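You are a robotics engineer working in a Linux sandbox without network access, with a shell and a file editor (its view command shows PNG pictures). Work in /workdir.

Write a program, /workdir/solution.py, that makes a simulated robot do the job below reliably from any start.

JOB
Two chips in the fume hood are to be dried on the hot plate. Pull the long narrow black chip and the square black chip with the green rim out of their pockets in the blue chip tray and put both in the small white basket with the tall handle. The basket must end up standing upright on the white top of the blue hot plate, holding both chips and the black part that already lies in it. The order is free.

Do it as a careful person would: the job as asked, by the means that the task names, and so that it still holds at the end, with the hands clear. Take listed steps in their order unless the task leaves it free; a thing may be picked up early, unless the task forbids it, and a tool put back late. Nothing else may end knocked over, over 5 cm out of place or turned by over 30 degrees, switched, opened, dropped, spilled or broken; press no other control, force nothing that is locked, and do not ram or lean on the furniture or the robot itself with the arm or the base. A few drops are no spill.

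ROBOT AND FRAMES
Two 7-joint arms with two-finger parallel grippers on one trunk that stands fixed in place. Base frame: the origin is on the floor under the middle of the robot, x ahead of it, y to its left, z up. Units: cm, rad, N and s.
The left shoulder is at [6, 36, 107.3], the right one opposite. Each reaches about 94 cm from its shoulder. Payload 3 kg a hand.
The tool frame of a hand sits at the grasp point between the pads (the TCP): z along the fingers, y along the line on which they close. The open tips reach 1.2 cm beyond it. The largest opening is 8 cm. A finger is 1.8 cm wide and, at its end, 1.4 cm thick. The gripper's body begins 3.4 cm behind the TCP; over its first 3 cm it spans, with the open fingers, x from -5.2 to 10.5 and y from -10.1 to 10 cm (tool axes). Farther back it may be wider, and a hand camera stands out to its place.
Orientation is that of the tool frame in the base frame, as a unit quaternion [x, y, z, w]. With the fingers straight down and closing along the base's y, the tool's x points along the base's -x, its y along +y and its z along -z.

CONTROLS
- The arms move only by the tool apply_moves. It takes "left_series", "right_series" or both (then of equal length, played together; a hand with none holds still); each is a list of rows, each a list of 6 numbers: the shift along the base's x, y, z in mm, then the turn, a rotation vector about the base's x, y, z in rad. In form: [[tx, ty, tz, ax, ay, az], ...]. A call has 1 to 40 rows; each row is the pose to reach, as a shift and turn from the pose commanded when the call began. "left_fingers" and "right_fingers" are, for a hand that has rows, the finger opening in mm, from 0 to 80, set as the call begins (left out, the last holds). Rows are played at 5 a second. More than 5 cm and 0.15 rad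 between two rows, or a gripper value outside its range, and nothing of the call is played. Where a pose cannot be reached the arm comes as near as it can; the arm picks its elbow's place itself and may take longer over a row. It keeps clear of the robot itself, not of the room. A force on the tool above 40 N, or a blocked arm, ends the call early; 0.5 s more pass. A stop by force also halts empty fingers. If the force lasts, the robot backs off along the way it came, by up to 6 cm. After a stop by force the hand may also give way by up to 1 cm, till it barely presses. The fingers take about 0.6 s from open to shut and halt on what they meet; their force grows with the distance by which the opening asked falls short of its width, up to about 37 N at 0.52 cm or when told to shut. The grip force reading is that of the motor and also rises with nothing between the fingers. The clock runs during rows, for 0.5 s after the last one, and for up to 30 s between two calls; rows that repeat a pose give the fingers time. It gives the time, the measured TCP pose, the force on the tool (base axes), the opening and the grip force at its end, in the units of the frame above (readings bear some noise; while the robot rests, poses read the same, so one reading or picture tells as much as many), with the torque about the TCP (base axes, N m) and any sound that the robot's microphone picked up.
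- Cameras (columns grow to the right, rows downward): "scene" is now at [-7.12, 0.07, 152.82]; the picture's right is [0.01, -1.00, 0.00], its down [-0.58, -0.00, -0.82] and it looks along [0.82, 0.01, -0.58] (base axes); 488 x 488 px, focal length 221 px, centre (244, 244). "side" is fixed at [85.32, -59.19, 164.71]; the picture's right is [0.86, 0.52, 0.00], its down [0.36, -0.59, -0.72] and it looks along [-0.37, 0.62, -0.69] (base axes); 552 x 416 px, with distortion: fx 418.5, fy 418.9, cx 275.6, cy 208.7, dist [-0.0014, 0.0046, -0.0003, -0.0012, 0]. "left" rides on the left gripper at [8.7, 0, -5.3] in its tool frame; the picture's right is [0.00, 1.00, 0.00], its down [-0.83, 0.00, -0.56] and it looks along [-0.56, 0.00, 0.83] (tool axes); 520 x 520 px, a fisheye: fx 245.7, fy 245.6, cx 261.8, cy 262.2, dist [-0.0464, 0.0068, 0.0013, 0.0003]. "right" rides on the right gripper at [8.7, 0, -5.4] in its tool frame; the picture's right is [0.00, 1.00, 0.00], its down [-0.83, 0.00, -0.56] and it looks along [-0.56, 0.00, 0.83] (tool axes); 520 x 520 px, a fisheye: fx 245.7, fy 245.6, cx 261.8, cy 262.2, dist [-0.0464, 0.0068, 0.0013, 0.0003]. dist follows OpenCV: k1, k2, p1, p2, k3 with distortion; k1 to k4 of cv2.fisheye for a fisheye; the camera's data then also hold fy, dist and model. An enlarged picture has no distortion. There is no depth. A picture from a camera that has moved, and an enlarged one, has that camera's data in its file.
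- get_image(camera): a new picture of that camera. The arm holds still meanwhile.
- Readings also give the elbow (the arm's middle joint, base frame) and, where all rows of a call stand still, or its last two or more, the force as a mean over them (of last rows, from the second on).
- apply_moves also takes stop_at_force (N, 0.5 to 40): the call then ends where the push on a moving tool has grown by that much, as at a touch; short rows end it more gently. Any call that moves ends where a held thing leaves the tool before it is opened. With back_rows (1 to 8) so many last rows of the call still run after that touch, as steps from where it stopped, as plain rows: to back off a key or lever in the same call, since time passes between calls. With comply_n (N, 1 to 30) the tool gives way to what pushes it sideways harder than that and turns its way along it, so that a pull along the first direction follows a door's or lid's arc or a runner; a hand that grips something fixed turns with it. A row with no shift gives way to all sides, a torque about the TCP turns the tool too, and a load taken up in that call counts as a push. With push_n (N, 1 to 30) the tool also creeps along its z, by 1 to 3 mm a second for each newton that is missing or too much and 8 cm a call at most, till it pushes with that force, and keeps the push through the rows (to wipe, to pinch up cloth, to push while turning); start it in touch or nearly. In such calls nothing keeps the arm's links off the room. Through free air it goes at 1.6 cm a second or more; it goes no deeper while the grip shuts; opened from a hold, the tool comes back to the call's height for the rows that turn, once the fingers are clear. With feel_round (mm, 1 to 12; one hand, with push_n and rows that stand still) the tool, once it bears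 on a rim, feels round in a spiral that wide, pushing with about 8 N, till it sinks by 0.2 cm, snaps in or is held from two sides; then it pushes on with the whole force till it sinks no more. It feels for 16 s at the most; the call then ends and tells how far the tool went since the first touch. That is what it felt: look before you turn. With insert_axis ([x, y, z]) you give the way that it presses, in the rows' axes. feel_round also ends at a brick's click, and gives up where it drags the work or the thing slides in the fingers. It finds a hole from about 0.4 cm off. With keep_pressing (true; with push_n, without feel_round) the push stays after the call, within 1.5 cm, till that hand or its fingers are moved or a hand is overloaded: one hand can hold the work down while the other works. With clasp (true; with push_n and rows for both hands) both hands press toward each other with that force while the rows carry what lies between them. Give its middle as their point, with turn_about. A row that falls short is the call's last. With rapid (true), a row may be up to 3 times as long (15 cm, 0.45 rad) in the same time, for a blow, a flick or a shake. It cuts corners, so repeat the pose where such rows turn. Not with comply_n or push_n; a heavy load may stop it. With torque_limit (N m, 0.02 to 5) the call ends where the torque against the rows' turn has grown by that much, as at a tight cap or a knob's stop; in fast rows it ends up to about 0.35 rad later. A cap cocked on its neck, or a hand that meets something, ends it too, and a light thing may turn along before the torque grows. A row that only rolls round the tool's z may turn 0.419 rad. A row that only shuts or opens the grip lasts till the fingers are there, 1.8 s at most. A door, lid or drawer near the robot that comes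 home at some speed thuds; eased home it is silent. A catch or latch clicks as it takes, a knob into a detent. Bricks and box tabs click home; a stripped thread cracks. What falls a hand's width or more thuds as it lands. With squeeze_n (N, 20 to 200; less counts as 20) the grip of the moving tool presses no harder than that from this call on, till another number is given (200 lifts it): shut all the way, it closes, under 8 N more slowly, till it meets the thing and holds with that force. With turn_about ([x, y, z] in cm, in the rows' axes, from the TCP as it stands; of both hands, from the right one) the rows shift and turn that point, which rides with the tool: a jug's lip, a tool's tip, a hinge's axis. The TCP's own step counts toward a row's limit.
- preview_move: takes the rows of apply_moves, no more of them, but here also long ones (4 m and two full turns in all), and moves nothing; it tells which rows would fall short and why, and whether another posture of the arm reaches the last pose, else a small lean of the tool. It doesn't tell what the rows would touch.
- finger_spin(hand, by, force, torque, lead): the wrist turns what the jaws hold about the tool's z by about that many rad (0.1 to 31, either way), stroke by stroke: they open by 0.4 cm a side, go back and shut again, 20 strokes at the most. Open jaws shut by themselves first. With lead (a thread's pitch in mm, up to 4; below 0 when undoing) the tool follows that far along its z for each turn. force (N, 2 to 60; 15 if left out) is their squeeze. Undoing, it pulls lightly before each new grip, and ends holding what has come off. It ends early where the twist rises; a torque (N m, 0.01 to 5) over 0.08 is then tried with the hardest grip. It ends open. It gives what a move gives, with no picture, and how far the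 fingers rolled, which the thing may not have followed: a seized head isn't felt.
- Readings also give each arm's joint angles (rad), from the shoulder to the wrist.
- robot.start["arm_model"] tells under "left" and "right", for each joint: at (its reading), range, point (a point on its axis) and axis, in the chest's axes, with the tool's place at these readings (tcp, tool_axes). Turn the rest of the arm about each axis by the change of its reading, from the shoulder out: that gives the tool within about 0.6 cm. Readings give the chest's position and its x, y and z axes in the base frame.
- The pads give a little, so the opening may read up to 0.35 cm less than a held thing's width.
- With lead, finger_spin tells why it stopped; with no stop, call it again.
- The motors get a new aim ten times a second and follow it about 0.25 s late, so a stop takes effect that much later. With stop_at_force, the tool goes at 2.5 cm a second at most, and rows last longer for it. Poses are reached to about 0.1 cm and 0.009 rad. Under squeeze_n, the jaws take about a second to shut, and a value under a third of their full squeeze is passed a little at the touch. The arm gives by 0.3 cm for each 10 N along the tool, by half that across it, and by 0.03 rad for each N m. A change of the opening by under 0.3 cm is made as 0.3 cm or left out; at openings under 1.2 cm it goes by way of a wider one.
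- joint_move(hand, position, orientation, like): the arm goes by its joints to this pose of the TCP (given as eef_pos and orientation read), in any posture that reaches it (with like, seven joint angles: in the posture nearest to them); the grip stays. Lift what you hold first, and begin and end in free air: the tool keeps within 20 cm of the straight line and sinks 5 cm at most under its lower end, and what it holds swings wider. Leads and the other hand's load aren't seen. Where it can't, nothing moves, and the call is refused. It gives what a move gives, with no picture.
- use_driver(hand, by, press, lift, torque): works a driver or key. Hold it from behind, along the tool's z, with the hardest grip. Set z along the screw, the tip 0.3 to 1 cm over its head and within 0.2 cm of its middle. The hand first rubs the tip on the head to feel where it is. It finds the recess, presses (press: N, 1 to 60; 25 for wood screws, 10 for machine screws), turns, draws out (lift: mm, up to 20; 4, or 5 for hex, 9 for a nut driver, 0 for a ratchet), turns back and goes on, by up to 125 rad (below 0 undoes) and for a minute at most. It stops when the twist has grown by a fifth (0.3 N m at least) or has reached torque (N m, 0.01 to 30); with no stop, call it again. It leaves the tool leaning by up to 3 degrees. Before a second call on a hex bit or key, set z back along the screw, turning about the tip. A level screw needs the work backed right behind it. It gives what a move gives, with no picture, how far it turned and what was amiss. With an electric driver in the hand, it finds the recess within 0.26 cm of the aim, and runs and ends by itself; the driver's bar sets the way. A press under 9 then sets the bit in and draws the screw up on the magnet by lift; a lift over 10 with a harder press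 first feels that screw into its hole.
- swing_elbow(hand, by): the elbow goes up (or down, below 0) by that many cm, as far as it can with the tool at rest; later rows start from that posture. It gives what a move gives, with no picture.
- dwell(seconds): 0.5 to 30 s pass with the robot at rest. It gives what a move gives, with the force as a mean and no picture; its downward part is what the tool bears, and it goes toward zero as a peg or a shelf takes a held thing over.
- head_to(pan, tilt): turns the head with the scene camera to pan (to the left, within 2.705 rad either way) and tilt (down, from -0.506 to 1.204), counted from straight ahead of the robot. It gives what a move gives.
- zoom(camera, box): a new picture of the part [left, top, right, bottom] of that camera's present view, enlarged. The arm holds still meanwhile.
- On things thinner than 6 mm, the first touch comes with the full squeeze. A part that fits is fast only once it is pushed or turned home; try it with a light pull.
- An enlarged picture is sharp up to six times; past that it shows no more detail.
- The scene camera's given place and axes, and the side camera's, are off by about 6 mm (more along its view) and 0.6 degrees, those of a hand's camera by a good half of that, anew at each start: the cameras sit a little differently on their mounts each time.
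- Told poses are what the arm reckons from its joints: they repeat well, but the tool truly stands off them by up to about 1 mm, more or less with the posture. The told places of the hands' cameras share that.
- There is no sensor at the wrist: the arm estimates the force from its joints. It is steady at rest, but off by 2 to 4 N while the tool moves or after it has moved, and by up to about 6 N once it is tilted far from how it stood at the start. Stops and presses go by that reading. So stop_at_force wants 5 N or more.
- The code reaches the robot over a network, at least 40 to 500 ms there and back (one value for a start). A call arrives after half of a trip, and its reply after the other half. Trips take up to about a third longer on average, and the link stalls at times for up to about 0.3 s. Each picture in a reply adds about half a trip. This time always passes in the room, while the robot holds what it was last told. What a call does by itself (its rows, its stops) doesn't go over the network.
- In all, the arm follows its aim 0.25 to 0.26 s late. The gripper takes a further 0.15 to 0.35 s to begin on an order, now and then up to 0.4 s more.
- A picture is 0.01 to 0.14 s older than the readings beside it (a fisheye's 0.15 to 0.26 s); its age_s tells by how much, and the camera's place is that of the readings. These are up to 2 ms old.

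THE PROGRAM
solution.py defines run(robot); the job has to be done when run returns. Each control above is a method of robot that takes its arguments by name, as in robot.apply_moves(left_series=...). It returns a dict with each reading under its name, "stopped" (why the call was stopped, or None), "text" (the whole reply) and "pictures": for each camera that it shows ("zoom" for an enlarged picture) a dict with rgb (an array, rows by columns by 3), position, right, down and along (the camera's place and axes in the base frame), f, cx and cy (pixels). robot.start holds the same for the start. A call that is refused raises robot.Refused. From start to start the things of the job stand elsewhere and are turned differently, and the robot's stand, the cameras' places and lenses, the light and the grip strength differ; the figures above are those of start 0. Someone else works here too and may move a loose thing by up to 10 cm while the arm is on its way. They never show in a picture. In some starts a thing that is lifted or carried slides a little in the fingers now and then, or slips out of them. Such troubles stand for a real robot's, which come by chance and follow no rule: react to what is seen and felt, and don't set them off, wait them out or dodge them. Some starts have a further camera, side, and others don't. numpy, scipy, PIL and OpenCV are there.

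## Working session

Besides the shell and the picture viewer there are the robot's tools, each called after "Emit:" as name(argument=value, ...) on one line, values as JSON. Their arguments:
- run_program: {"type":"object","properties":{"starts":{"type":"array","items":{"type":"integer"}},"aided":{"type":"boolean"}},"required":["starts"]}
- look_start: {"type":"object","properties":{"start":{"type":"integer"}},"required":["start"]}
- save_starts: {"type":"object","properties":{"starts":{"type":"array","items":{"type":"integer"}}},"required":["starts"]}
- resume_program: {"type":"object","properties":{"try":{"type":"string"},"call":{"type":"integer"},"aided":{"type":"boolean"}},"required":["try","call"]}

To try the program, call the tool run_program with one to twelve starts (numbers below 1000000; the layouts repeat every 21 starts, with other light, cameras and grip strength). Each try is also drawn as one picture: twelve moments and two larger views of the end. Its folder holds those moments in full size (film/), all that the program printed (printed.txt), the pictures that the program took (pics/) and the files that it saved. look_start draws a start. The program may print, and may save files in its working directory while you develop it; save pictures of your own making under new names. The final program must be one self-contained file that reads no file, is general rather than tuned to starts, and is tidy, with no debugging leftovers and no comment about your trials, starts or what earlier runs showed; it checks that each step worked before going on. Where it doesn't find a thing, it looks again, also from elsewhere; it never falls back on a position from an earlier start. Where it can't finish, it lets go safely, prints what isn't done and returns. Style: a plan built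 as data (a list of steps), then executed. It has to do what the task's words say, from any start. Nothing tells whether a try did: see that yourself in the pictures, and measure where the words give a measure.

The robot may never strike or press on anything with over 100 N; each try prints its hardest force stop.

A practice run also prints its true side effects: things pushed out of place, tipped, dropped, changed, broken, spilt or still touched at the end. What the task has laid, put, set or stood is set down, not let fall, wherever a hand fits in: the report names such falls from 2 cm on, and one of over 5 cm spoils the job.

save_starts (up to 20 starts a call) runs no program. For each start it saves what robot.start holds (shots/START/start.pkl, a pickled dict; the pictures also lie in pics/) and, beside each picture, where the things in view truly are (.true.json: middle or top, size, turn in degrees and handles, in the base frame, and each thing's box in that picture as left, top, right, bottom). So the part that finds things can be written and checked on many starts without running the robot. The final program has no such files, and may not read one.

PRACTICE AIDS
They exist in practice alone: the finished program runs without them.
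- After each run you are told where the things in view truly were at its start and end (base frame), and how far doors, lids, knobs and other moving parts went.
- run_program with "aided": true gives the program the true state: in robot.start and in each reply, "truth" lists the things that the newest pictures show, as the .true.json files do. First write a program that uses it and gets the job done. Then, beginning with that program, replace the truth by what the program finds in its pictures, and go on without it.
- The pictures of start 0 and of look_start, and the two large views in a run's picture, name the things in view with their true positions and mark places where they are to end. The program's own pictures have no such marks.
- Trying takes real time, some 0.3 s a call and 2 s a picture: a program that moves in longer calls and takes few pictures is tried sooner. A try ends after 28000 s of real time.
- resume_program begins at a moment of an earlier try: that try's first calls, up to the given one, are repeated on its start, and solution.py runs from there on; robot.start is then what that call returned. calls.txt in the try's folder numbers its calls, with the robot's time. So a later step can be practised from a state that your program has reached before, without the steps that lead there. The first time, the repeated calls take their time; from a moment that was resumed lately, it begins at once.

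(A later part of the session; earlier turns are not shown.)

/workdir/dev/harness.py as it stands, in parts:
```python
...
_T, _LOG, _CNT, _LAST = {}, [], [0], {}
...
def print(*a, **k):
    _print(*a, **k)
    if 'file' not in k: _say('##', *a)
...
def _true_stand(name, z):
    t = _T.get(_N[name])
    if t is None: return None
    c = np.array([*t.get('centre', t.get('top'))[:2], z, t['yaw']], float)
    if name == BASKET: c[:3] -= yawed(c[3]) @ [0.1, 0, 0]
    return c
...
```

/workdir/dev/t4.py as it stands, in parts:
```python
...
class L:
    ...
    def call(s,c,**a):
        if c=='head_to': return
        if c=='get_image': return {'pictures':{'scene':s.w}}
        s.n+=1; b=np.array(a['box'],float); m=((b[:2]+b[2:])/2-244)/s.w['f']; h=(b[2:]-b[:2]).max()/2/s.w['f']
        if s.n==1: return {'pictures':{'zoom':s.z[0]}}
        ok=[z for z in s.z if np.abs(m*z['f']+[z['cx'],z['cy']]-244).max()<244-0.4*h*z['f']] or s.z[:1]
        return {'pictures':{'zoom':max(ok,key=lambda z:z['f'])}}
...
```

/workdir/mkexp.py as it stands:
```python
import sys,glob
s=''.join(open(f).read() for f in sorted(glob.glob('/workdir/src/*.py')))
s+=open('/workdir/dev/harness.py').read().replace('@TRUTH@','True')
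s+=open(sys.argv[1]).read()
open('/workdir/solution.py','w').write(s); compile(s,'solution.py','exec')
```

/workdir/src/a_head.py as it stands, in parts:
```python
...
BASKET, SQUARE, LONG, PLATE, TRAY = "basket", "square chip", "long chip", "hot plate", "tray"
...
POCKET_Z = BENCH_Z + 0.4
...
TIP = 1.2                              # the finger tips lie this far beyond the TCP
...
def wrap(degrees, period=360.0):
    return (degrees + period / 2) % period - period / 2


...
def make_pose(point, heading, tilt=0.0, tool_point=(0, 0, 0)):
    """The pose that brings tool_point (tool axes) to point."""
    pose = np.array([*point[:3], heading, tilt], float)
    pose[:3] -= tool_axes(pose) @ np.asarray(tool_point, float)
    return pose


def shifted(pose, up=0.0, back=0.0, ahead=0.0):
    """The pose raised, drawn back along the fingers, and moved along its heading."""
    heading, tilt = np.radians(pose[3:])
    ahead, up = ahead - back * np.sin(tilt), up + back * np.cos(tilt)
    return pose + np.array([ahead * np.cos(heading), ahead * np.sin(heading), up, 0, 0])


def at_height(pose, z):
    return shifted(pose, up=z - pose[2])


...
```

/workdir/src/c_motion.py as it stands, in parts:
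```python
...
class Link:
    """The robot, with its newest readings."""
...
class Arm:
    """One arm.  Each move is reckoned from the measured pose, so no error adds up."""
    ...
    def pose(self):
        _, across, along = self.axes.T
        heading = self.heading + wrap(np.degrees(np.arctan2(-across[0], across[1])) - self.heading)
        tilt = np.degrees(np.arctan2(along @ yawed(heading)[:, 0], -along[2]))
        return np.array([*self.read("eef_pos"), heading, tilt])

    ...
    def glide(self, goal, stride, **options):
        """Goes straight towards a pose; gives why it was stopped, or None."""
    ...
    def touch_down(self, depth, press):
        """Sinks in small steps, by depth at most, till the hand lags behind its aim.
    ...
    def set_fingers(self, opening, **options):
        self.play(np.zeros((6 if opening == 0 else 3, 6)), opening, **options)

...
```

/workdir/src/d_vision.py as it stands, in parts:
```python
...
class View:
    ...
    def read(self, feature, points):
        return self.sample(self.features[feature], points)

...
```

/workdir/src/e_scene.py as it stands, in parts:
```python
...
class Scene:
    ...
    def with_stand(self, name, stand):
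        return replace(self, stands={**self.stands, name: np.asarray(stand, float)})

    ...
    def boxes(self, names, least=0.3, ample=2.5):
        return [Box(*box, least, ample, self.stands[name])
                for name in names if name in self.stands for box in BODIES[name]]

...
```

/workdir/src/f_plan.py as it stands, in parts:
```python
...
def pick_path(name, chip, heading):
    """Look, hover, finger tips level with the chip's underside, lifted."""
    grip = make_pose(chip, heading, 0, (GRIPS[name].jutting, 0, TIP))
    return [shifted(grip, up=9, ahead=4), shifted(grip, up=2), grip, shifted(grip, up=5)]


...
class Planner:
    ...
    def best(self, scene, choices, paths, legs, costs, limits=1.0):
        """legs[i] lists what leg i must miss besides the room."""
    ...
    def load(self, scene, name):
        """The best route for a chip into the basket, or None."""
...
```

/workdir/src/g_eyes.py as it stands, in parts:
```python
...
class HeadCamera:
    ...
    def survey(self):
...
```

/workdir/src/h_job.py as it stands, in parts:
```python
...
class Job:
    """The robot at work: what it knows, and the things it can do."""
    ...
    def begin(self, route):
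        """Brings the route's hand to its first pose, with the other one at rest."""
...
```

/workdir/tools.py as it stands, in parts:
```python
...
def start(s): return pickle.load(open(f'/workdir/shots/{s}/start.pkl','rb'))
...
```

Emit:
run_program(starts=[42,43,46], aided=true)

```text
start 42: the program ran to its end; ended at 214 s after 145 calls; force stops 0; side effects: none; picture: runs/013_start42/film.png
truly, at the start (base frame, cm): long chip middle [62.7, -7.2, 88.5], turned -35.0 degrees; dipping basket middle [65.6, -30.6, 95.2], turned -19.0 degrees; ball grid chip middle [57.5, -11.0, 88.1], turned -90.0 degrees; blue hot plate top top [70.0, 22.0, 97.0], turned -90.0 degrees; blue hot plate heat dial middle [56.7, 15.6, 92.2], turned to 0.0 degrees (shut 0.0, open 240.0); blue hot plate power switch middle [57.2, 29.4, 92.5], turned to -13.0 degrees (shut -13.0, open 13.0)
truly, at the end (base frame, cm): long chip middle [62.8, -7.4, 88.3], turned -9.0 degrees; dipping basket middle [65.6, -30.6, 95.2], turned -19.0 degrees; ball grid chip middle [53.3, -11.1, 88.1], turned -90.0 degrees; blue hot plate top top [70.0, 22.0, 97.0], turned -90.0 degrees; chip tray middle [60.4, -6.3, 87.8], turned -90.0 degrees; power module middle [65.5, -30.6, 88.6], turned -19.0 degrees; blue hot plate heat dial middle [56.7, 15.6, 92.2], turned to 0.0 degrees (shut 0.0, open 240.0); blue hot plate plug middle [44.8, 62.4, 103.0], turned -90.0 degrees; blue hot plate middle [69.0, 22.0, 92.2], turned -90.0 degrees; blue hot plate cord middle [54.0, 48.3, 89.6]; blue hot plate power switch middle [57.2, 29.4, 92.5], turned to -13.0 degrees (shut -13.0, open 13.0)
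truly, parts that move: blue hot plate heat dial turns from 0 (shut) to 240 (open) degrees: 0 at the start, 0 to 0 on the way, 0 at the end; blue hot plate power switch turns from -13 (shut) to 13 (open) degrees: -13 at the start, -13 to -13 on the way, -13 at the end
0.35 20 F 5.7 z 89.42 89.42 w 3.4 17.5 -> FAIL 1.39
0.55 20 F 10.7 z 89.41 89.39 w 3.4 17.1 -> ok 3.4
0.8 20 F 15.7 z 89.4 89.38 w 3.4 18.4 -> ok 3.4
0.35 200 F 6.5 z 89.41 89.39 w 3.4 29.3 -> ok 3.4
0.55 200 F 9.9 z 89.41 89.39 w 3.4 29.1 -> FAIL 0.0
0.8 200 F 18.2 z 88.74 88.74 w 3.43 29.2 -> ok 3.43
0.35 20 F 7.0 z 88.74 88.74 w 3.43 16.8 -> ok 3.43
0.55 20 F 13.5 z 88.74 88.74 w 3.43 19.6 -> ok 3.43
0.8 20 F 18.5 z 88.75 88.75 w 3.43 17.4 -> ok 3.43
right 0 [ 53.3 -11.1  88.1 -90. ] [60.4, -6.3, 87.8]

start 43: the program ran to its end; ended at 167 s after 136 calls; force stops 1, the hardest at 83 N; side effects: none; picture: runs/013_start43/film.png
truly, at the start (base frame, cm): long chip middle [51.5, -3.6, 88.6], turned -11.0 degrees; dipping basket middle [59.2, -21.6, 95.2], turned -151.0 degrees; ball grid chip middle [52.5, -11.0, 88.1], turned -90.0 degrees; blue hot plate top top [65.0, 22.0, 97.0], turned -90.0 degrees
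truly, at the end (base frame, cm): long chip middle [52.4, -3.3, 88.6], turned -11.0 degrees; dipping basket middle [59.2, -21.6, 95.2], turned -151.0 degrees; ball grid chip middle [53.4, -12.0, 88.3], turned -90.0 degrees; blue hot plate top top [65.0, 22.0, 97.0], turned -90.0 degrees; chip tray middle [56.5, -5.6, 87.8], turned -90.0 degrees; power module middle [59.3, -21.5, 88.6], turned -151.0 degrees; blue hot plate heat dial middle [51.7, 15.6, 92.2], turned to 0.0 degrees (shut 0.0, open 240.0); blue hot plate plug middle [39.8, 62.4, 103.0], turned -90.0 degrees; blue hot plate middle [64.0, 22.0, 92.2], turned -90.0 degrees; blue hot plate cord middle [49.0, 48.3, 89.6]; blue hot plate power switch middle [52.2, 29.4, 92.5], turned to -13.0 degrees (shut -13.0, open 13.0); beaker middle [75.0, -48.0, 92.3], turned -90.0 degrees
truly, parts that move: blue hot plate power switch turns from -13 (shut) to 13 (open) degrees: -13 at the start, -13 to -13 on the way, -13 at the end; blue hot plate heat dial turns from 0 (shut) to 240 (open) degrees: 0 at the start, 0 to 0 on the way, 0 at the end
0.35 20 F 7.3 z 89.36 89.34 w 3.41 18.3 -> ok 3.41
0.55 20 F 12.3 z 89.34 89.32 w 3.41 18.1 -> ok 3.41
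0.8 20 F 16.1 z 89.34 89.35 w 3.41 18.2 -> ok 3.41
0.35 200 F 7.8 z 89.37 89.48 w 1.85 2.4 -> ok 3.37
0.55 200 F 11.7 z 89.35 89.34 w 3.39 27.7 -> ok 3.39
0.8 200 F 16.3 z 89.33 89.33 w 3.39 28.2 -> FAIL 0.0
0.35 20 F 8.8 z 89.37 89.38 w 3.41 18.2 -> ok 3.41
0.55 20 F 9.1 z 89.35 89.36 w 3.41 16.0 -> ok 3.41
0.8 20 F 15.7 z 89.33 89.34 w 3.41 16.5 -> ok 3.41
right 90 [ 53.4 -12.   88.3 -90. ] [56.5, -5.6, 87.8]

start 46: the program ran to its end; ended at 158 s after 126 calls; force stops 0; side effects: none; picture: runs/013_start46/film.png
truly, at the start (base frame, cm): long chip middle [59.7, -2.1, 88.6], turned -92.0 degrees; dipping basket middle [79.5, -3.5, 95.2], turned -108.0 degrees; ball grid chip middle [57.5, -11.0, 88.1], turned -90.0 degrees; blue hot plate top top [70.0, 22.0, 97.0], turned -90.0 degrees; blue hot plate heat dial middle [56.7, 15.6, 92.2], turned to 0.0 degrees (shut 0.0, open 240.0); blue hot plate power switch middle [57.2, 29.4, 92.5], turned to -13.0 degrees (shut -13.0, open 13.0)
truly, at the end (base frame, cm): long chip middle [59.9, -2.0, 88.6], turned -88.0 degrees; dipping basket middle [79.5, -3.5, 95.2], turned -108.0 degrees; ball grid chip middle [57.1, -11.0, 88.2], turned -90.0 degrees; blue hot plate top top [70.0, 22.0, 97.0], turned -90.0 degrees; chip tray middle [60.5, -5.7, 87.8], turned -90.0 degrees; power module middle [79.5, -3.4, 88.6], turned -108.0 degrees; blue hot plate heat dial middle [56.7, 15.6, 92.2], turned to 0.0 degrees (shut 0.0, open 240.0); blue hot plate plug middle [44.8, 62.4, 103.0], turned -90.0 degrees; blue hot plate middle [69.0, 22.0, 92.2], turned -90.0 degrees; blue hot plate power switch middle [57.2, 29.4, 92.5], turned to -13.0 degrees (shut -13.0, open 13.0); blue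 hot plate cord middle [54.0, 48.3, 89.6]; beaker middle [80.0, -48.0, 92.3], turned -90.0 degrees
truly, parts that move: blue hot plate heat dial turns from 0 (shut) to 240 (open) degrees: 0 at the start, 0 to 0 on the way, 0 at the end; blue hot plate power switch turns from -13 (shut) to 13 (open) degrees: -13 at the start, -13 to -13 on the way, -13 at the end; second fume hood right socket flap turns from 0 (shut) to 120 (open) degrees: 0 at the start, 0 to 0 on the way, 0 at the end; third fume hood left upper socket flap turns from 0 (shut) to 120 (open) degrees: 0 at the start, 0 to 0 on the way, 0 at the end
0.35 20 F 7.7 z 89.45 89.44 w 3.42 17.9 -> FAIL 1.29
0.55 20 F 12.9 z 89.43 89.43 w 3.42 17.3 -> FAIL 2.07
0.8 20 F 19.8 z 89.43 89.42 w 3.42 17.9 -> FAIL 2.74
0.35 200 F 8.1 z 89.46 89.47 w 3.39 25.8 -> ok 3.39
0.55 200 F 11.9 z 89.46 89.44 w 3.39 25.6 -> ok 3.39
0.8 200 F 18.0 z 89.43 89.44 w 3.39 26.1 -> ok 3.39
0.35 20 F 8.5 z 89.45 89.45 w 3.42 17.7 -> ok 3.42
0.55 20 F 11.3 z 89.45 89.42 w 3.42 18.0 -> ok 3.42
0.8 20 F 16.8 z 89.42 89.44 w 3.42 17.6 -> ok 3.42
right 0 [ 57.1 -11.   88.2 -90. ] [60.5, -5.7, 87.8]
```

```bash
cd /workdir; grep -n -B6 -A4 "force on the tool\|blocked" runs/013_start43/dev.log | cut -c1-330 | head -60; grep "ball grid\|^##" runs/013_start43/dev.log runs/013_start46/dev.log | cut -c1-140
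```

```text
87-  60 apply r t=73.0 [53.06, -10.86, 89.65] F [-1.4, 0.2, 0.9] w 4.0 g 0.1   
88-  61 apply r t=74.1 [53.06, -10.87, 89.46] F [-1.3, -0.1, 1.1] w 4.0 g 0.1   
89-  62 apply r t=75.3 [53.05, -10.86, 89.38] F [-1.6, -0.4, 3.4] w 4.0 g 0.0   
90-      truth chip tray [55.8, -5.8, 87.8] -90.0 tilt 0
91-  63 apply r t=76.0 [53.05, -10.86, 89.37] F [-3.0, -1.4, 7.8] w 4.0 g 0.1   
92-      truth chip tray [55.9, -5.8, 87.8] -90.0 tilt 0
93:  64 apply r t=77.1 [53.14, -10.78, 89.48] F [2.3, -0.7, 4.4] w 1.85 g 2.4 {'right_fingers': 0.0} stopped in row 1 (right hand): the force on the tool passed its limit at 83 N (the readings are from after the stop); the commanded pose is now the measured one 
94-      truth ball grid chip [52.6, -11.0, 88.1] -90.0 tilt 0
95-  65 apply r t=78.6 [53.12, -10.83, 90.58] F [0.9, -0.1, 1.0] w 3.37 g 0.0   
96-  66 apply r t=80.0 [53.11, -13.82, 90.59] F [0.4, 0.5, -0.6] w 3.37 g 0.1   
97-  67 apply r t=81.3 [53.12, -10.81, 90.55] F [0.6, 0.3, 0.4] w 3.37 g 0.0   
runs/013_start43/dev.log:      truth ball grid chip [52.5, -11.0, 88.1] -90.0 tilt 0
runs/013_start43/dev.log:      truth ball grid chip [52.7, -10.9, 88.1] -90.0 tilt 0
runs/013_start43/dev.log:      truth ball grid chip [52.6, -11.1, 88.9] -90.0 tilt 0
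runs/013_start43/dev.log:      truth ball grid chip [52.5, -14.0, 88.9] -90.0 tilt 0
runs/013_start43/dev.log:      truth ball grid chip [52.6, -11.0, 88.8] -90.0 tilt 0
runs/013_start43/dev.log:## 0.35 20 F 7.3 z 89.36 89.34 w 3.41 18.3 -> ok 3.41
runs/013_start43/dev.log:      truth ball grid chip [52.7, -11.0, 88.2] -90.0 tilt 0
runs/013_start43/dev.log:      truth ball grid chip [52.7, -11.0, 88.1] -90.0 tilt 0
runs/013_start43/dev.log:      truth ball grid chip [52.7, -10.9, 88.1] -90.0 tilt 0
runs/013_start43/dev.log:      truth ball grid chip [52.9, -10.9, 88.1] -90.0 tilt 0
runs/013_start43/dev.log:      truth ball grid chip [52.8, -11.0, 88.9] -90.0 tilt 0
runs/013_start43/dev.log:      truth ball grid chip [52.7, -14.0, 88.9] -90.0 tilt 0
runs/013_start43/dev.log:      truth ball grid chip [52.7, -11.0, 88.9] -90.0 tilt 0
runs/013_start43/dev.log:## 0.55 20 F 12.3 z 89.34 89.32 w 3.41 18.1 -> ok 3.41
runs/013_start43/dev.log:      truth ball grid chip [52.8, -10.9, 88.1] -90.0 tilt 0
runs/013_start43/dev.log:      truth ball grid chip [52.9, -10.9, 88.1] -90.0 tilt 0
runs/013_start43/dev.log:      truth ball grid chip [53.0, -10.9, 88.1] -90.0 tilt 0
runs/013_start43/dev.log:      truth ball grid chip [52.9, -11.0, 88.9] -90.0 tilt 1
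runs/013_start43/dev.log:      truth ball grid chip [52.9, -14.0, 88.9] -90.0 tilt 1
runs/013_start43/dev.log:      truth ball grid chip [52.9, -10.9, 88.9] -90.0 tilt 0
runs/013_start43/dev.log:## 0.8 20 F 16.1 z 89.34 89.35 w 3.41 18.2 -> ok 3.41
runs/013_start43/dev.log:      truth ball grid chip [53.0, -10.9, 88.2] -90.0 tilt 0
runs/013_start43/dev.log:      truth ball grid chip [53.0, -10.9, 88.1] -90.0 tilt 0
runs/013_start43/dev.log:      truth ball grid chip [52.6, -11.0, 88.1] -90.0 tilt 0
runs/013_start43/dev.log:## 0.35 200 F 7.8 z 89.37 89.48 w 1.85 2.4 -> ok 3.37
runs/013_start43/dev.log:      truth ball grid chip [52.6, -10.9, 88.1] -90.0 tilt 0
runs/013_start43/dev.log:      truth ball grid chip [52.7, -10.9, 88.1] -90.0 tilt 0
runs/013_start43/dev.log:      truth ball grid chip [52.6, -11.0, 88.9] -90.0 tilt 0
runs/013_start43/dev.log:      truth ball grid chip [52.6, -14.0, 88.9] -90.0 tilt 0
runs/013_start43/dev.log:      truth ball grid chip [52.7, -11.0, 88.9] -90.0 tilt 0
runs/013_start43/dev.log:## 0.55 200 F 11.7 z 89.35 89.34 w 3.39 27.7 -> ok 3.39
runs/013_start43/dev.log:      truth ball grid chip [52.6, -10.9, 88.1] -90.0 tilt 0
runs/013_start43/dev.log:      truth ball grid chip [52.7, -10.9, 88.1] -90.0 tilt 0
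runs/013_start43/dev.log:      truth ball grid chip [52.7, -10.8, 88.1] -90.0 tilt 0
runs/013_start43/dev.log:      truth ball grid chip [52.9, -10.8, 88.1] -90.0 tilt 0
runs/013_start43/dev.log:      truth ball grid chip [52.7, -10.9, 88.9] -90.0 tilt 0
runs/013_start43/dev.log:      truth ball grid chip [52.8, -12.7, 88.4] -88.0 tilt 0
runs/013_start43/dev.log:## 0.8 200 F 16.3 z 89.33 89.33 w 3.39 28.2 -> FAIL 0.0
runs/013_start43/dev.log:      truth ball grid chip [53.0, -12.6, 88.4] -88.0 tilt 0
runs/013_start43/dev.log:      truth ball grid chip [52.9, -12.7, 89.2] -88.0 tilt 0
runs/013_start43/dev.log:      truth ball grid chip [53.0, -15.7, 89.2] -88.0 tilt 0
runs/013_start43/dev.log:      truth ball grid chip [52.8, -12.7, 89.2] -88.0 tilt 0
runs/013_start43/dev.log:## 0.35 20 F 8.8 z 89.37 89.38 w 3.41 18.2 -> ok 3.41
runs/013_start43/dev.log:      truth ball grid chip [53.0, -12.6, 88.4] -88.0 tilt 3
runs/013_start43/dev.log:      truth ball grid chip [53.0, -12.5, 88.3] -89.0 tilt 7
runs/013_start43/dev.log:      truth ball grid chip [53.0, -12.4, 88.3] -89.0 tilt 7
runs/013_start43/dev.log:      truth ball grid chip [53.1, -12.3, 88.3] -89.0 tilt 6
runs/013_start43/dev.log:      truth ball grid chip [53.2, -12.2, 88.3] -89.0 tilt 6
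runs/013_start43/dev.log:      truth ball grid chip [53.0, -12.3, 89.1] -89.0 tilt 6
runs/013_start43/dev.log:      truth ball grid chip [53.1, -15.3, 89.1] -89.0 tilt 6
runs/013_start43/dev.log:      truth ball grid chip [53.0, -12.2, 89.0] -89.0 tilt 6
runs/013_start43/dev.log:## 0.55 20 F 9.1 z 89.35 89.36 w 3.41 16.0 -> ok 3.41
runs/013_start43/dev.log:      truth ball grid chip [53.3, -12.2, 88.4] -89.0 tilt 6
runs/013_start43/dev.log:      truth ball grid chip [53.3, -12.2, 88.3] -90.0 tilt 6
runs/013_start43/dev.log:      truth ball grid chip [53.3, -12.1, 88.3] -90.0 tilt 6
runs/013_start43/dev.log:      truth ball grid chip [53.4, -12.0, 88.3] -90.0 tilt 6
runs/013_start43/dev.log:      truth ball grid chip [53.3, -12.1, 89.1] -90.0 tilt 6
runs/013_start43/dev.log:      truth ball grid chip [53.3, -15.1, 89.1] -90.0 tilt 6
runs/013_start43/dev.log:      truth ball grid chip [53.3, -12.1, 89.1] -90.0 tilt 6
runs/013_start43/dev.log:## 0.8 20 F 15.7 z 89.33 89.34 w 3.41 16.5 -> ok 3.41
runs/013_start43/dev.log:      truth ball grid chip [53.4, -12.0, 88.3] -90.0 tilt 6
runs/013_start43/dev.log:## right 90 [ 53.4 -12.   88.3 -90. ] [56.5, -5.6, 87.8]
runs/013_start46/dev.log:      truth ball grid chip [57.5, -11.0, 88.1] -90.0 tilt 0
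runs/013_start46/dev.log:      truth ball grid chip [57.6, -10.9, 88.1] -90.0 tilt 0
runs/013_start46/dev.log:      truth ball grid chip [57.7, -11.4, 88.1] -91.0 tilt 0
runs/013_start46/dev.log:## 0.35 20 F 7.7 z 89.45 89.44 w 3.42 17.9 -> FAIL 1.29
runs/013_start46/dev.log:      truth ball grid chip [57.8, -11.3, 88.1] -91.0 tilt 0
runs/013_start46/dev.log:      truth ball grid chip [57.7, -11.3, 88.1] -91.0 tilt 0
runs/013_start46/dev.log:## 0.55 20 F 12.9 z 89.43 89.43 w 3.42 17.3 -> FAIL 2.07
runs/013_start46/dev.log:      truth ball grid chip [57.8, -11.2, 88.1] -91.0 tilt 0
runs/013_start46/dev.log:      truth ball grid chip [57.6, -11.4, 88.8] -91.0 tilt 0
runs/013_start46/dev.log:      truth ball grid chip [55.7, -11.3, 88.3] -90.0 tilt 7
runs/013_start46/dev.log:## 0.8 20 F 19.8 z 89.43 89.42 w 3.42 17.9 -> FAIL 2.74
runs/013_start46/dev.log:      truth ball grid chip [55.8, -11.2, 88.3] -90.0 tilt 7
runs/013_start46/dev.log:      truth ball grid chip [55.9, -11.2, 88.3] -90.0 tilt 7
runs/013_start46/dev.log:      truth ball grid chip [56.0, -11.2, 88.3] -90.0 tilt 6
runs/013_start46/dev.log:      truth ball grid chip [56.0, -11.3, 89.1] -90.0 tilt 6
runs/013_start46/dev.log:      truth ball grid chip [52.9, -11.3, 89.0] -90.0 tilt 7
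runs/013_start46/dev.log:      truth ball grid chip [56.0, -11.2, 89.1] -90.0 tilt 7
runs/013_start46/dev.log:## 0.35 200 F 8.1 z 89.46 89.47 w 3.39 25.8 -> ok 3.39
runs/013_start46/dev.log:      truth ball grid chip [56.1, -11.3, 88.4] -90.0 tilt 6
runs/013_start46/dev.log:      truth ball grid chip [56.1, -11.1, 88.3] -90.0 tilt 6
runs/013_start46/dev.log:      truth ball grid chip [56.2, -11.1, 88.3] -90.0 tilt 6
runs/013_start46/dev.log:      truth ball grid chip [56.4, -11.0, 88.3] -91.0 tilt 6
runs/013_start46/dev.log:      truth ball grid chip [56.3, -11.1, 89.1] -91.0 tilt 6
runs/013_start46/dev.log:      truth ball grid chip [53.3, -11.2, 89.1] -91.0 tilt 6
runs/013_start46/dev.log:      truth ball grid chip [56.3, -11.1, 89.1] -91.0 tilt 6
runs/013_start46/dev.log:## 0.55 200 F 11.9 z 89.46 89.44 w 3.39 25.6 -> ok 3.39
runs/013_start46/dev.log:      truth ball grid chip [56.4, -11.0, 88.3] -91.0 tilt 6
runs/013_start46/dev.log:      truth ball grid chip [56.4, -11.0, 88.3] -90.0 tilt 6
runs/013_start46/dev.log:      truth ball grid chip [56.5, -11.0, 88.3] -90.0 tilt 6
runs/013_start46/dev.log:      truth ball grid chip [56.6, -11.0, 88.2] -90.0 tilt 5
runs/013_start46/dev.log:      truth ball grid chip [56.7, -11.0, 88.2] -89.0 tilt 5
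runs/013_start46/dev.log:      truth ball grid chip [56.6, -11.0, 89.0] -89.0 tilt 6
runs/013_start46/dev.log:      truth ball grid chip [53.6, -11.0, 89.1] -89.0 tilt 6
runs/013_start46/dev.log:      truth ball grid chip [56.5, -11.0, 89.1] -89.0 tilt 6
runs/013_start46/dev.log:## 0.8 200 F 18.0 z 89.43 89.44 w 3.39 26.1 -> ok 3.39
runs/013_start46/dev.log:      truth ball grid chip [56.7, -11.0, 88.3] -90.0 tilt 5
runs/013_start46/dev.log:      truth ball grid chip [56.8, -11.0, 88.3] -90.0 tilt 5
runs/013_start46/dev.log:      truth ball grid chip [56.9, -11.0, 88.3] -90.0 tilt 5
runs/013_start46/dev.log:      truth ball grid chip [56.8, -11.0, 89.0] -90.0 tilt 5
runs/013_start46/dev.log:      truth ball grid chip [53.8, -11.0, 89.0] -90.0 tilt 5
runs/013_start46/dev.log:      truth ball grid chip [56.8, -11.1, 89.0] -90.0 tilt 5
runs/013_start46/dev.log:## 0.35 20 F 8.5 z 89.45 89.45 w 3.42 17.7 -> ok 3.42
runs/013_start46/dev.log:      truth ball grid chip [56.8, -11.0, 88.3] -90.0 tilt 5
runs/013_start46/dev.log:      truth ball grid chip [56.8, -10.9, 88.3] -90.0 tilt 5
runs/013_start46/dev.log:      truth ball grid chip [56.9, -10.9, 88.3] -90.0 tilt 5
runs/013_start46/dev.log:      truth ball grid chip [56.9, -10.9, 88.2] -90.0 tilt 5
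runs/013_start46/dev.log:      truth ball grid chip [57.0, -10.9, 88.2] -90.0 tilt 5
runs/013_start46/dev.log:      truth ball grid chip [56.9, -11.0, 89.0] -90.0 tilt 5
runs/013_start46/dev.log:      truth ball grid chip [53.9, -11.0, 89.0] -90.0 tilt 5
runs/013_start46/dev.log:      truth ball grid chip [56.9, -11.0, 89.1] -90.0 tilt 5
runs/013_start46/dev.log:## 0.55 20 F 11.3 z 89.45 89.42 w 3.42 18.0 -> ok 3.42
runs/013_start46/dev.log:      truth ball grid chip [57.0, -11.0, 88.3] -90.0 tilt 5
runs/013_start46/dev.log:      truth ball grid chip [57.0, -10.9, 88.3] -90.0 tilt 5
runs/013_start46/dev.log:      truth ball grid chip [57.0, -10.9, 88.2] -90.0 tilt 5
runs/013_start46/dev.log:      truth ball grid chip [57.1, -11.0, 88.2] -90.0 tilt 5
runs/013_start46/dev.log:      truth ball grid chip [56.9, -11.1, 89.1] -90.0 tilt 5
runs/013_start46/dev.log:      truth ball grid chip [53.9, -11.1, 89.1] -90.0 tilt 5
runs/013_start46/dev.log:      truth ball grid chip [56.9, -11.1, 89.0] -90.0 tilt 5
runs/013_start46/dev.log:## 0.8 20 F 16.8 z 89.42 89.44 w 3.42 17.6 -> ok 3.42
runs/013_start46/dev.log:      truth ball grid chip [57.1, -11.0, 88.3] -90.0 tilt 5
runs/013_start46/dev.log:      truth ball grid chip [57.1, -11.0, 88.2] -90.0 tilt 5
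runs/013_start46/dev.log:## right 0 [ 57.1 -11.   88.2 -90. ] [60.5, -5.7, 87.8]
```

```bash
cd /workdir; grep -n "joint\|apply" runs/013_start46/dev.log | sed -n 1,12p | cut -c1-120; cat > dev/e4.py <<'E'

import pickle
def run(robot):
    if 'arm_model' not in robot.start: robot.start['arm_model']=pickle.load(open('/workdir/shots/0/start.pkl','rb'))['arm_model']
    link=Link(robot); arm=Arm(link,'right'); arm.heading=0
    def get(n):
        link.call('get_image',camera='right'); t=_T[n]; return np.array([*t['centre'],t['yaw']])
    for tilt in (0,10,20,30,40,50):
      res=[]
      for what,op in (('pocket',3.6),('pocket',4.9),('chip',0.9)):
        t=get('chip tray')
        c=t+[-2.65,0,0,0] if what=='pocket' else get('ball grid chip')
        c[2]=POCKET_Z+0.15*(tilt>0)
        low=make_pose(c,0,tilt,(0.6*(tilt>0),0,TIP))
        arm.glide(shifted(arm.pose,up=1.0),2,opening=op);arm.glide(shifted(low,up=1.5),2); arm.glide(shifted(low,up=0.6),0.5)
        arm.touch_down(1.5,0.4); res.append(float(arm.pose[2]))
      print(tilt,res,'overlap %.2f %.2f'%(res[2]-res[0],res[2]-res[1]))
    arm.glide(shifted(low,up=3.0),2)
E
python3 mkexp.py dev/e4.py
```

```text
4:  1 apply l t=2.0 [23.94, 23.8, 125.09] F [-1.1, -0.3, 0.9] w 8.01 g 0.0   
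5:  2 apply l t=4.2 [22.04, 42.03, 114.01] F [-1.6, -0.1, 0.2] w 8.01 g 0.0   
6:  3 apply r t=6.0 [23.94, -26.08, 127.2] F [1.3, -0.3, 1.4] w 8.01 g 0.0   
7:  4 apply r t=7.9 [22.05, -41.97, 113.98] F [-0.5, 0.4, 0.2] w 8.01 g 0.0   
10:  13 joint r t=13.9 [29.5, -46.12, 111.4] F [-0.9, -0.7, 1.6] w 8.01 g 0.0   
11:  14 joint r t=15.6 [34.36, -55.48, 103.65] F [-0.3, 0.0, 2.7] w 8.01 g 0.0   
12:  15 joint r t=17.1 [43.79, -61.5, 99.06] F [-1.6, -1.6, 1.1] w 8.01 g 0.0   
15:  16 joint r t=19.5 [62.63, -11.22, 98.12] F [-0.4, 1.5, 0.5] w 8.01 g 0.0   
16:  18 apply r t=22.2 [57.5, -10.83, 90.26] F [0.1, -1.2, 0.5] w 4.0 g 0.1 {'right_fingers': 40.0}  
17:  19 apply r t=23.4 [57.52, -10.97, 89.63] F [-0.7, 0.0, 1.7] w 4.0 g 0.0   
18:  20 apply r t=24.6 [57.51, -10.96, 89.49] F [-0.1, -0.5, 1.7] w 4.0 g 0.1   
20:  21 apply r t=25.8 [57.53, -10.94, 89.46] F [-0.7, -0.6, 5.3] w 4.0 g 0.2   
```

Emit:
resume_program(try="013_start46", call=17, aided=true)

```text
start 46: the program ran to its end; ended at 154 s after 137 calls; force stops 1, the hardest at 41 N; side effects: none; picture: runs/014_start46/film.png
truly, at the start (base frame, cm): long chip middle [59.7, -2.1, 88.6], turned -92.0 degrees; dipping basket middle [79.5, -3.5, 95.2], turned -108.0 degrees; ball grid chip middle [57.5, -11.0, 88.1], turned -90.0 degrees; blue hot plate top top [70.0, 22.0, 97.0], turned -90.0 degrees; blue hot plate heat dial middle [56.7, 15.6, 92.2], turned to 0.0 degrees (shut 0.0, open 240.0); blue hot plate power switch middle [57.2, 29.4, 92.5], turned to -13.0 degrees (shut -13.0, open 13.0)
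truly, at the end (base frame, cm): long chip middle [59.8, -2.2, 88.6], turned -91.0 degrees; dipping basket middle [79.5, -3.5, 95.2], turned -108.0 degrees; ball grid chip middle [57.2, -10.8, 88.1], turned -89.0 degrees; blue hot plate top top [70.0, 22.0, 97.0], turned -90.0 degrees; chip tray middle [60.1, -6.0, 87.8], turned -90.0 degrees; power module middle [79.5, -3.4, 88.6], turned -108.0 degrees; blue hot plate heat dial middle [56.7, 15.6, 92.2], turned to 0.0 degrees (shut 0.0, open 240.0); blue hot plate plug middle [44.8, 62.4, 103.0], turned -90.0 degrees; blue hot plate middle [69.0, 22.0, 92.2], turned -90.0 degrees; blue hot plate power switch middle [57.2, 29.4, 92.5], turned to -13.0 degrees (shut -13.0, open 13.0); blue hot plate cord middle [54.0, 48.3, 89.6]; beaker middle [80.0, -48.0, 92.3], turned -90.0 degrees
truly, parts that move: blue hot plate heat dial turns from 0 (shut) to 240 (open) degrees: 0 at the start, 0 to 0 on the way, 0 at the end; blue hot plate power switch turns from -13 (shut) to 13 (open) degrees: -13 at the start, -13 to -13 on the way, -13 at the end; second fume hood right socket flap turns from 0 (shut) to 120 (open) degrees: 0 at the start, 0 to 0 on the way, 0 at the end
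0 [89.49, 89.51, 89.53] overlap 0.04 0.02
10 [89.65, 89.63, 89.67] overlap 0.02 0.04
20 [89.75, 89.73, 89.78] overlap 0.03 0.05
30 [89.8, 89.78, 89.8] overlap 0.00 0.02
40 [89.79, 89.76, 89.83] overlap 0.04 0.07
50 [89.74, 90.06, 89.83] overlap 0.09 -0.23
```

```bash
cd /workdir; grep -B2 "force on the tool" runs/014_start46/dev.log | cut -c1-200; sed -i 's/t+\[-2.65,0,0,0\]/t+[-2.65,5.3,0,0]/; s/for tilt in (0,10,20,30,40,50)/for tilt in (0,8,16,25,35,43)/' dev/e4.py; python3 mkexp.py dev/e4.py
```

```text
  134 apply r t=150.6 [56.67, -11.14, 89.84] F [-27.0, 1.6, 20.8] w 0.81 g 0.0   
  135 apply r t=151.8 [56.66, -11.11, 89.81] F [-26.7, 0.6, 25.1] w 0.78 g 0.1   
  136 apply r t=152.9 [56.73, -11.08, 89.83] F [-3.6, -0.6, 1.9] w 0.81 g 0.0  stopped in row 1 (right hand): the force on the tool passed its limit at 41 N (the readings are from after the stop); the
```

Emit:
resume_program(try="013_start46", call=17, aided=true)

```text
start 46: the program ran to its end; ended at 164 s after 140 calls; force stops 0; side effects: none; picture: runs/015_start46/film.png
truly, at the start (base frame, cm): long chip middle [59.7, -2.1, 88.6], turned -92.0 degrees; dipping basket middle [79.5, -3.5, 95.2], turned -108.0 degrees; ball grid chip middle [57.5, -11.0, 88.1], turned -90.0 degrees; blue hot plate top top [70.0, 22.0, 97.0], turned -90.0 degrees; blue hot plate heat dial middle [56.7, 15.6, 92.2], turned to 0.0 degrees (shut 0.0, open 240.0); blue hot plate power switch middle [57.2, 29.4, 92.5], turned to -13.0 degrees (shut -13.0, open 13.0)
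truly, at the end (base frame, cm): long chip middle [62.0, -6.3, 88.3], turned -95.0 degrees; dipping basket middle [79.5, -3.5, 95.2], turned -108.0 degrees; ball grid chip middle [57.6, -10.7, 88.1], turned -90.0 degrees; blue hot plate top top [70.0, 22.0, 97.0], turned -90.0 degrees; chip tray middle [60.0, -5.8, 87.8], turned -90.0 degrees; power module middle [79.5, -3.4, 88.6], turned -108.0 degrees; blue hot plate heat dial middle [56.7, 15.6, 92.2], turned to 0.0 degrees (shut 0.0, open 240.0); blue hot plate plug middle [44.8, 62.4, 103.0], turned -90.0 degrees; blue hot plate middle [69.0, 22.0, 92.2], turned -90.0 degrees; blue hot plate power switch middle [57.2, 29.4, 92.5], turned to -13.0 degrees (shut -13.0, open 13.0); blue hot plate cord middle [54.0, 48.3, 89.6]; beaker middle [80.0, -48.0, 92.3], turned -90.0 degrees
truly, parts that move: blue hot plate heat dial turns from 0 (shut) to 240 (open) degrees: 0 at the start, 0 to 0 on the way, 0 at the end; blue hot plate power switch turns from -13 (shut) to 13 (open) degrees: -13 at the start, -13 to -13 on the way, -13 at the end
0 [89.45, 89.47, 89.53] overlap 0.08 0.06
8 [89.52, 89.57, 89.67] overlap 0.15 0.10
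16 [89.63, 89.65, 89.78] overlap 0.15 0.13
25 [89.67, 89.7, 89.82] overlap 0.15 0.12
35 [89.68, 89.73, 89.82] overlap 0.14 0.09
43 [89.67, 89.7, 89.82] overlap 0.15 0.12
```

```bash
cd /workdir; cat > dev/e5.py <<'E'

VAR=@VAR@
def run(robot):
    job=Job(robot); job.survey()
    sc=job.scene.with_stand(SQUARE,_true_stand(SQUARE,POCKET_Z)); job.scene=sc
    c=sc.stands[SQUARE]
    ch=[(h,) for h in (0,90,-90)]
    paths=[pick_path(SQUARE,c,h)+[make_pose(c,h,30,(0.87,0,1.24))] for h, in ch]
    route=job.planner.best(sc,ch,paths,[sc.boxes([BASKET])]*4,np.array([0,.1,.1]))
    arm=job.begin(route); link=job.link; h=route.choice[0]
    def chip():
        link.call('get_image',camera=arm.hand); t=_T['ball grid chip']; return np.array([*t['centre'],t['yaw']]),t['tilt']
    c,ct=chip(); out=[]
    def lowp(c,tilt): 
        return make_pose([*c[:2],POCKET_Z],h+wrap(c[3],90),tilt,(0.87*np.sign(tilt),0,1.24))
    for tilt,press in VAR:
        flat=ct==0 and c[2]<88.15 and c[2]>88.0
        low=lowp(c,tilt)
        arm.glide(shifted(low,up=1.2),2,opening=4.0); arm.glide(shifted(low,up=0.55),0.5)
        arm.touch_down(1.3,press)
        f=arm.read('wrist_force')[2]; z=arm.pose[2]-low[2]
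        arm.set_fingers(0,squeeze_n=20)
        w0,g0=arm.opening,arm.read('grasp_force')
        place=arm.pose
        st=arm.glide(shifted(place,up=0.8+press),0.3); res='lift'
        if not st and w0>3: res='side'; st=arm.glide(shifted(arm.pose,ahead=-0.5),0.15) or arm.glide(shifted(arm.pose,up=3),0.5)
        c1,t1=chip()
        out.append('%d/%.1f%s z%.2f w%.2f %s t%d'%(tilt,press,'' if flat else '*',z,w0,'FAIL-'+res if st or w0<3 else 'ok',t1))
        if not st and w0>3:
            tr=np.array(_T['chip tray']['centre']); goal=tr[:2]+[-2.55,-5.1]
            p=arm.pose; p[:2]+=goal-c1[:2]; arm.glide(p,1); arm.glide(at_height(p,place[2]+0.05),0.5)
        arm.set_fingers(4.0); arm.glide(shifted(arm.pose,up=1.2),1); c,ct=chip()
    print(arm.hand,h,' | '.join(out))
E
sed 's/@VAR@/[(15,.5),(0,.5),(25,.5),(8,.5),(15,.3),(25,.3),(0,1.0),(15,.8),(25,.8),(8,.8)]/' dev/e5.py > dev/tmp.py; python3 mkexp.py dev/tmp.py
```

```text
(no output)
```

Emit:
run_program(starts=[46,42], aided=true)

```text
start 46: the program ran to its end; ended at 214 s after 164 calls; force stops 0; side effects: none; picture: runs/016_start46/film.png
truly, at the start (base frame, cm): long chip middle [59.7, -2.1, 88.6], turned -92.0 degrees; dipping basket middle [79.5, -3.5, 95.2], turned -108.0 degrees; ball grid chip middle [57.5, -11.0, 88.1], turned -90.0 degrees; blue hot plate top top [70.0, 22.0, 97.0], turned -90.0 degrees; blue hot plate heat dial middle [56.7, 15.6, 92.2], turned to 0.0 degrees (shut 0.0, open 240.0); blue hot plate power switch middle [57.2, 29.4, 92.5], turned to -13.0 degrees (shut -13.0, open 13.0)
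truly, at the end (base frame, cm): long chip middle [60.4, -1.2, 88.6], turned -91.0 degrees; dipping basket middle [79.5, -3.5, 95.2], turned -108.0 degrees; ball grid chip middle [58.2, -9.9, 88.1], turned -91.0 degrees; blue hot plate top top [70.0, 22.0, 97.0], turned -90.0 degrees; chip tray middle [60.6, -4.7, 87.8], turned -91.0 degrees; power module middle [79.5, -3.4, 88.6], turned -108.0 degrees; blue hot plate heat dial middle [56.7, 15.6, 92.2], turned to 0.0 degrees (shut 0.0, open 240.0); blue hot plate plug middle [44.8, 62.4, 103.0], turned -90.0 degrees; blue hot plate middle [69.0, 22.0, 92.2], turned -90.0 degrees; blue hot plate power switch middle [57.2, 29.4, 92.5], turned to -13.0 degrees (shut -13.0, open 13.0); blue hot plate cord middle [54.0, 48.3, 89.6]; beaker middle [80.0, -48.0, 92.3], turned -90.0 degrees
truly, parts that move: blue hot plate heat dial turns from 0 (shut) to 240 (open) degrees: 0 at the start, 0 to 0 on the way, 0 at the end; blue hot plate power switch turns from -13 (shut) to 13 (open) degrees: -13 at the start, -13 to -13 on the way, -13 at the end
right 0 15/0.5 z0.30 w3.39 ok t0 | 0/0.5 z0.31 w3.42 ok t0 | 25/0.5 z0.30 w3.39 ok t0 | 8/0.5 z0.29 w3.39 FAIL-lift t0 | 15/0.3 z0.31 w3.39 ok t0 | 25/0.3 z0.30 w3.39 ok t0 | 0/1.0 z0.28 w3.42 ok t0 | 15/0.8 z0.23 w3.39 ok t0 | 25/0.8 z0.22 w3.39 ok t0 | 8/0.8 z0.26 w3.39 ok t0

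start 42: the program ran to its end; ended at 239 s after 161 calls; force stops 0; side effects: none; picture: runs/016_start42/film.png
truly, at the start (base frame, cm): long chip middle [62.7, -7.2, 88.5], turned -35.0 degrees; dipping basket middle [65.6, -30.6, 95.2], turned -19.0 degrees; ball grid chip middle [57.5, -11.0, 88.1], turned -90.0 degrees; blue hot plate top top [70.0, 22.0, 97.0], turned -90.0 degrees; blue hot plate heat dial middle [56.7, 15.6, 92.2], turned to 0.0 degrees (shut 0.0, open 240.0); blue hot plate power switch middle [57.2, 29.4, 92.5], turned to -13.0 degrees (shut -13.0, open 13.0)
truly, at the end (base frame, cm): long chip middle [64.2, -6.0, 88.5], turned -61.0 degrees; dipping basket middle [65.6, -30.6, 95.2], turned -19.0 degrees; ball grid chip middle [58.0, -9.9, 88.1], turned -91.0 degrees; blue hot plate top top [70.0, 22.0, 97.0], turned -90.0 degrees; chip tray middle [60.5, -4.8, 87.8], turned -90.0 degrees; power module middle [65.5, -30.6, 88.6], turned -19.0 degrees; blue hot plate heat dial middle [56.7, 15.6, 92.2], turned to 0.0 degrees (shut 0.0, open 240.0); blue hot plate plug middle [44.8, 62.4, 103.0], turned -90.0 degrees; blue hot plate middle [69.0, 22.0, 92.2], turned -90.0 degrees; blue hot plate power switch middle [57.2, 29.4, 92.5], turned to -13.0 degrees (shut -13.0, open 13.0); blue hot plate cord middle [54.0, 48.3, 89.6]; beaker middle [80.0, -48.0, 92.3], turned -90.0 degrees
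truly, parts that move: blue hot plate heat dial turns from 0 (shut) to 240 (open) degrees: 0 at the start, 0 to 0 on the way, 0 at the end; blue hot plate power switch turns from -13 (shut) to 13 (open) degrees: -13 at the start, -13 to -13 on the way, -13 at the end
right 0 15/0.5 z0.26 w3.40 FAIL-side t0 | 0/0.5 z0.28 w3.40 FAIL-lift t0 | 25/0.5 z0.26 w3.40 ok t0 | 8/0.5 z0.25 w3.40 ok t1 | 15/0.3 z0.26 w3.40 FAIL-side t0 | 25/0.3 z0.27 w3.40 ok t0 | 0/1.0 z0.26 w3.40 ok t1 | 15/0.8 z0.26 w3.40 ok t0 | 25/0.8 z0.20 w3.40 ok t0 | 8/0.8 z0.24 w3.40 ok t0
```

```bash
cd /workdir; ls shots | tr '\n' ' '; cat > dev/c1.py <<'E'
import sys; sys.path.insert(0,'/workdir')
from tools import *
from scipy.spatial.transform import Rotation as R
np.set_printoptions(precision=3,suppress=True,linewidth=200)
ims=[]
for s in range(12):
    st=start(s)
    for h in ('left','right'):
        p=st['pictures'][h]; A=R.from_quat(st[h+'_orientation']).as_matrix()
        print(s,h,(np.array(p['position'])-st[h+'_eef_pos'])@A,np.array(p['along'])@A,np.array(p['right'])@A,p['f'],p['cx'],p['cy'],p['dist'])
        ims.append(p['rgb'][290:420,90:430])
Image.fromarray(np.vstack([np.hstack(ims[i:i+4]) for i in range(0,24,4)])).save('pics/a.png')
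E
python3 dev/c1.py
```

```text
0 1 10 11 12 13 14 15 16 17 18 19 2 20 3 4 5 6 7 8 9 0 left [ 8.701 -0.003 -5.333] [-0.563 -0.001  0.826] [-0.001  1.     0.   ] 245.7 261.8 262.2 [-0.046  0.007  0.001  0.   ]
0 right [ 8.639  0.01  -5.385] [-0.562 -0.001  0.827] [0.    1.    0.001] 245.7 261.8 262.2 [-0.046  0.007  0.001  0.   ]
1 left [ 8.601  0.012 -5.363] [-0.562 -0.     0.827] [0.001 1.    0.001] 245.7 261.8 262.2 [-0.046  0.007  0.001  0.   ]
1 right [ 8.66  0.   -5.35] [-0.562 -0.001  0.827] [-0.001  1.     0.001] 245.7 261.8 262.2 [-0.046  0.007  0.001  0.   ]
2 left [ 8.72   0.062 -5.328] [-0.563  0.001  0.826] [ 0.001  1.    -0.   ] 245.7 261.8 262.2 [-0.046  0.007  0.001  0.   ]
2 right [ 8.662 -0.018 -5.365] [-0.564  0.     0.826] [-0.     1.    -0.001] 245.7 261.8 262.2 [-0.046  0.007  0.001  0.   ]
3 left [ 8.65  0.03 -5.34] [-0.562  0.001  0.827] [ 0.001  1.    -0.   ] 245.7 261.8 262.2 [-0.046  0.007  0.001  0.   ]
3 right [ 8.681 -0.018 -5.353] [-0.563  0.001  0.827] [ 0.001  1.    -0.001] 245.7 261.8 262.2 [-0.046  0.007  0.001  0.   ]
4 left [ 8.63  0.02 -5.33] [-0.563 -0.001  0.827] [-0.001  1.     0.   ] 245.7 261.8 262.2 [-0.046  0.007  0.001  0.   ]
4 right [ 8.59  -0.009 -5.37 ] [-0.563 -0.001  0.826] [-0.002  1.     0.001] 245.7 261.8 262.2 [-0.046  0.007  0.001  0.   ]
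5 left [ 8.59   0.063 -5.33 ] [-0.563 -0.001  0.827] [0.001 1.    0.002] 245.7 261.8 262.2 [-0.046  0.007  0.001  0.   ]
5 right [ 8.66  0.   -5.34] [-0.564 -0.001  0.826] [0.001 1.    0.001] 245.7 261.8 262.2 [-0.046  0.007  0.001  0.   ]
6 left [ 8.69  -0.001 -5.35 ] [-0.564 -0.     0.826] [0.001 1.    0.001] 245.7 261.8 262.2 [-0.046  0.007  0.001  0.   ]
6 right [ 8.67 -0.01 -5.35] [-0.564  0.     0.826] [0.002 1.    0.001] 245.7 261.8 262.2 [-0.046  0.007  0.001  0.   ]
7 left [ 8.71  0.05 -5.36] [-0.563 -0.001  0.827] [-0.001  1.     0.   ] 245.7 261.8 262.2 [-0.046  0.007  0.001  0.   ]
7 right [ 8.63  0.   -5.4 ] [-0.563 -0.001  0.827] [-0.002  1.     0.   ] 245.7 261.8 262.2 [-0.046  0.007  0.001  0.   ]
8 left [ 8.621 -0.037 -5.353] [-0.562  0.001  0.827] [ 0.     1.    -0.001] 245.7 261.8 262.2 [-0.046  0.007  0.001  0.   ]
8 right [ 8.65  -0.007 -5.38 ] [-0.562  0.001  0.827] [-0.     1.    -0.001] 245.7 261.8 262.2 [-0.046  0.007  0.001  0.   ]
9 left [ 8.62  -0.081 -5.37 ] [-0.563  0.001  0.826] [ 0.001  1.    -0.001] 245.7 261.8 262.2 [-0.046  0.007  0.001  0.   ]
9 right [ 8.67 -0.01 -5.36] [-0.564  0.     0.826] [0.001 1.    0.   ] 245.7 261.8 262.2 [-0.046  0.007  0.001  0.   ]
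10 left [ 8.72  -0.019 -5.35 ] [-0.563 -0.001  0.827] [0.    1.    0.001] 245.7 261.8 262.2 [-0.046  0.007  0.001  0.   ]
10 right [ 8.67  -0.007 -5.39 ] [-0.562  0.001  0.827] [ 0.001  1.    -0.001] 245.7 261.8 262.2 [-0.046  0.007  0.001  0.   ]
11 left [ 8.66  0.   -5.34] [-0.562  0.001  0.827] [ 0.001  1.    -0.001] 245.7 261.8 262.2 [-0.046  0.007  0.001  0.   ]
11 right [ 8.67  0.02 -5.35] [-0.562  0.     0.827] [ 0.001  1.    -0.   ] 245.7 261.8 262.2 [-0.046  0.007  0.001  0.   ]
```

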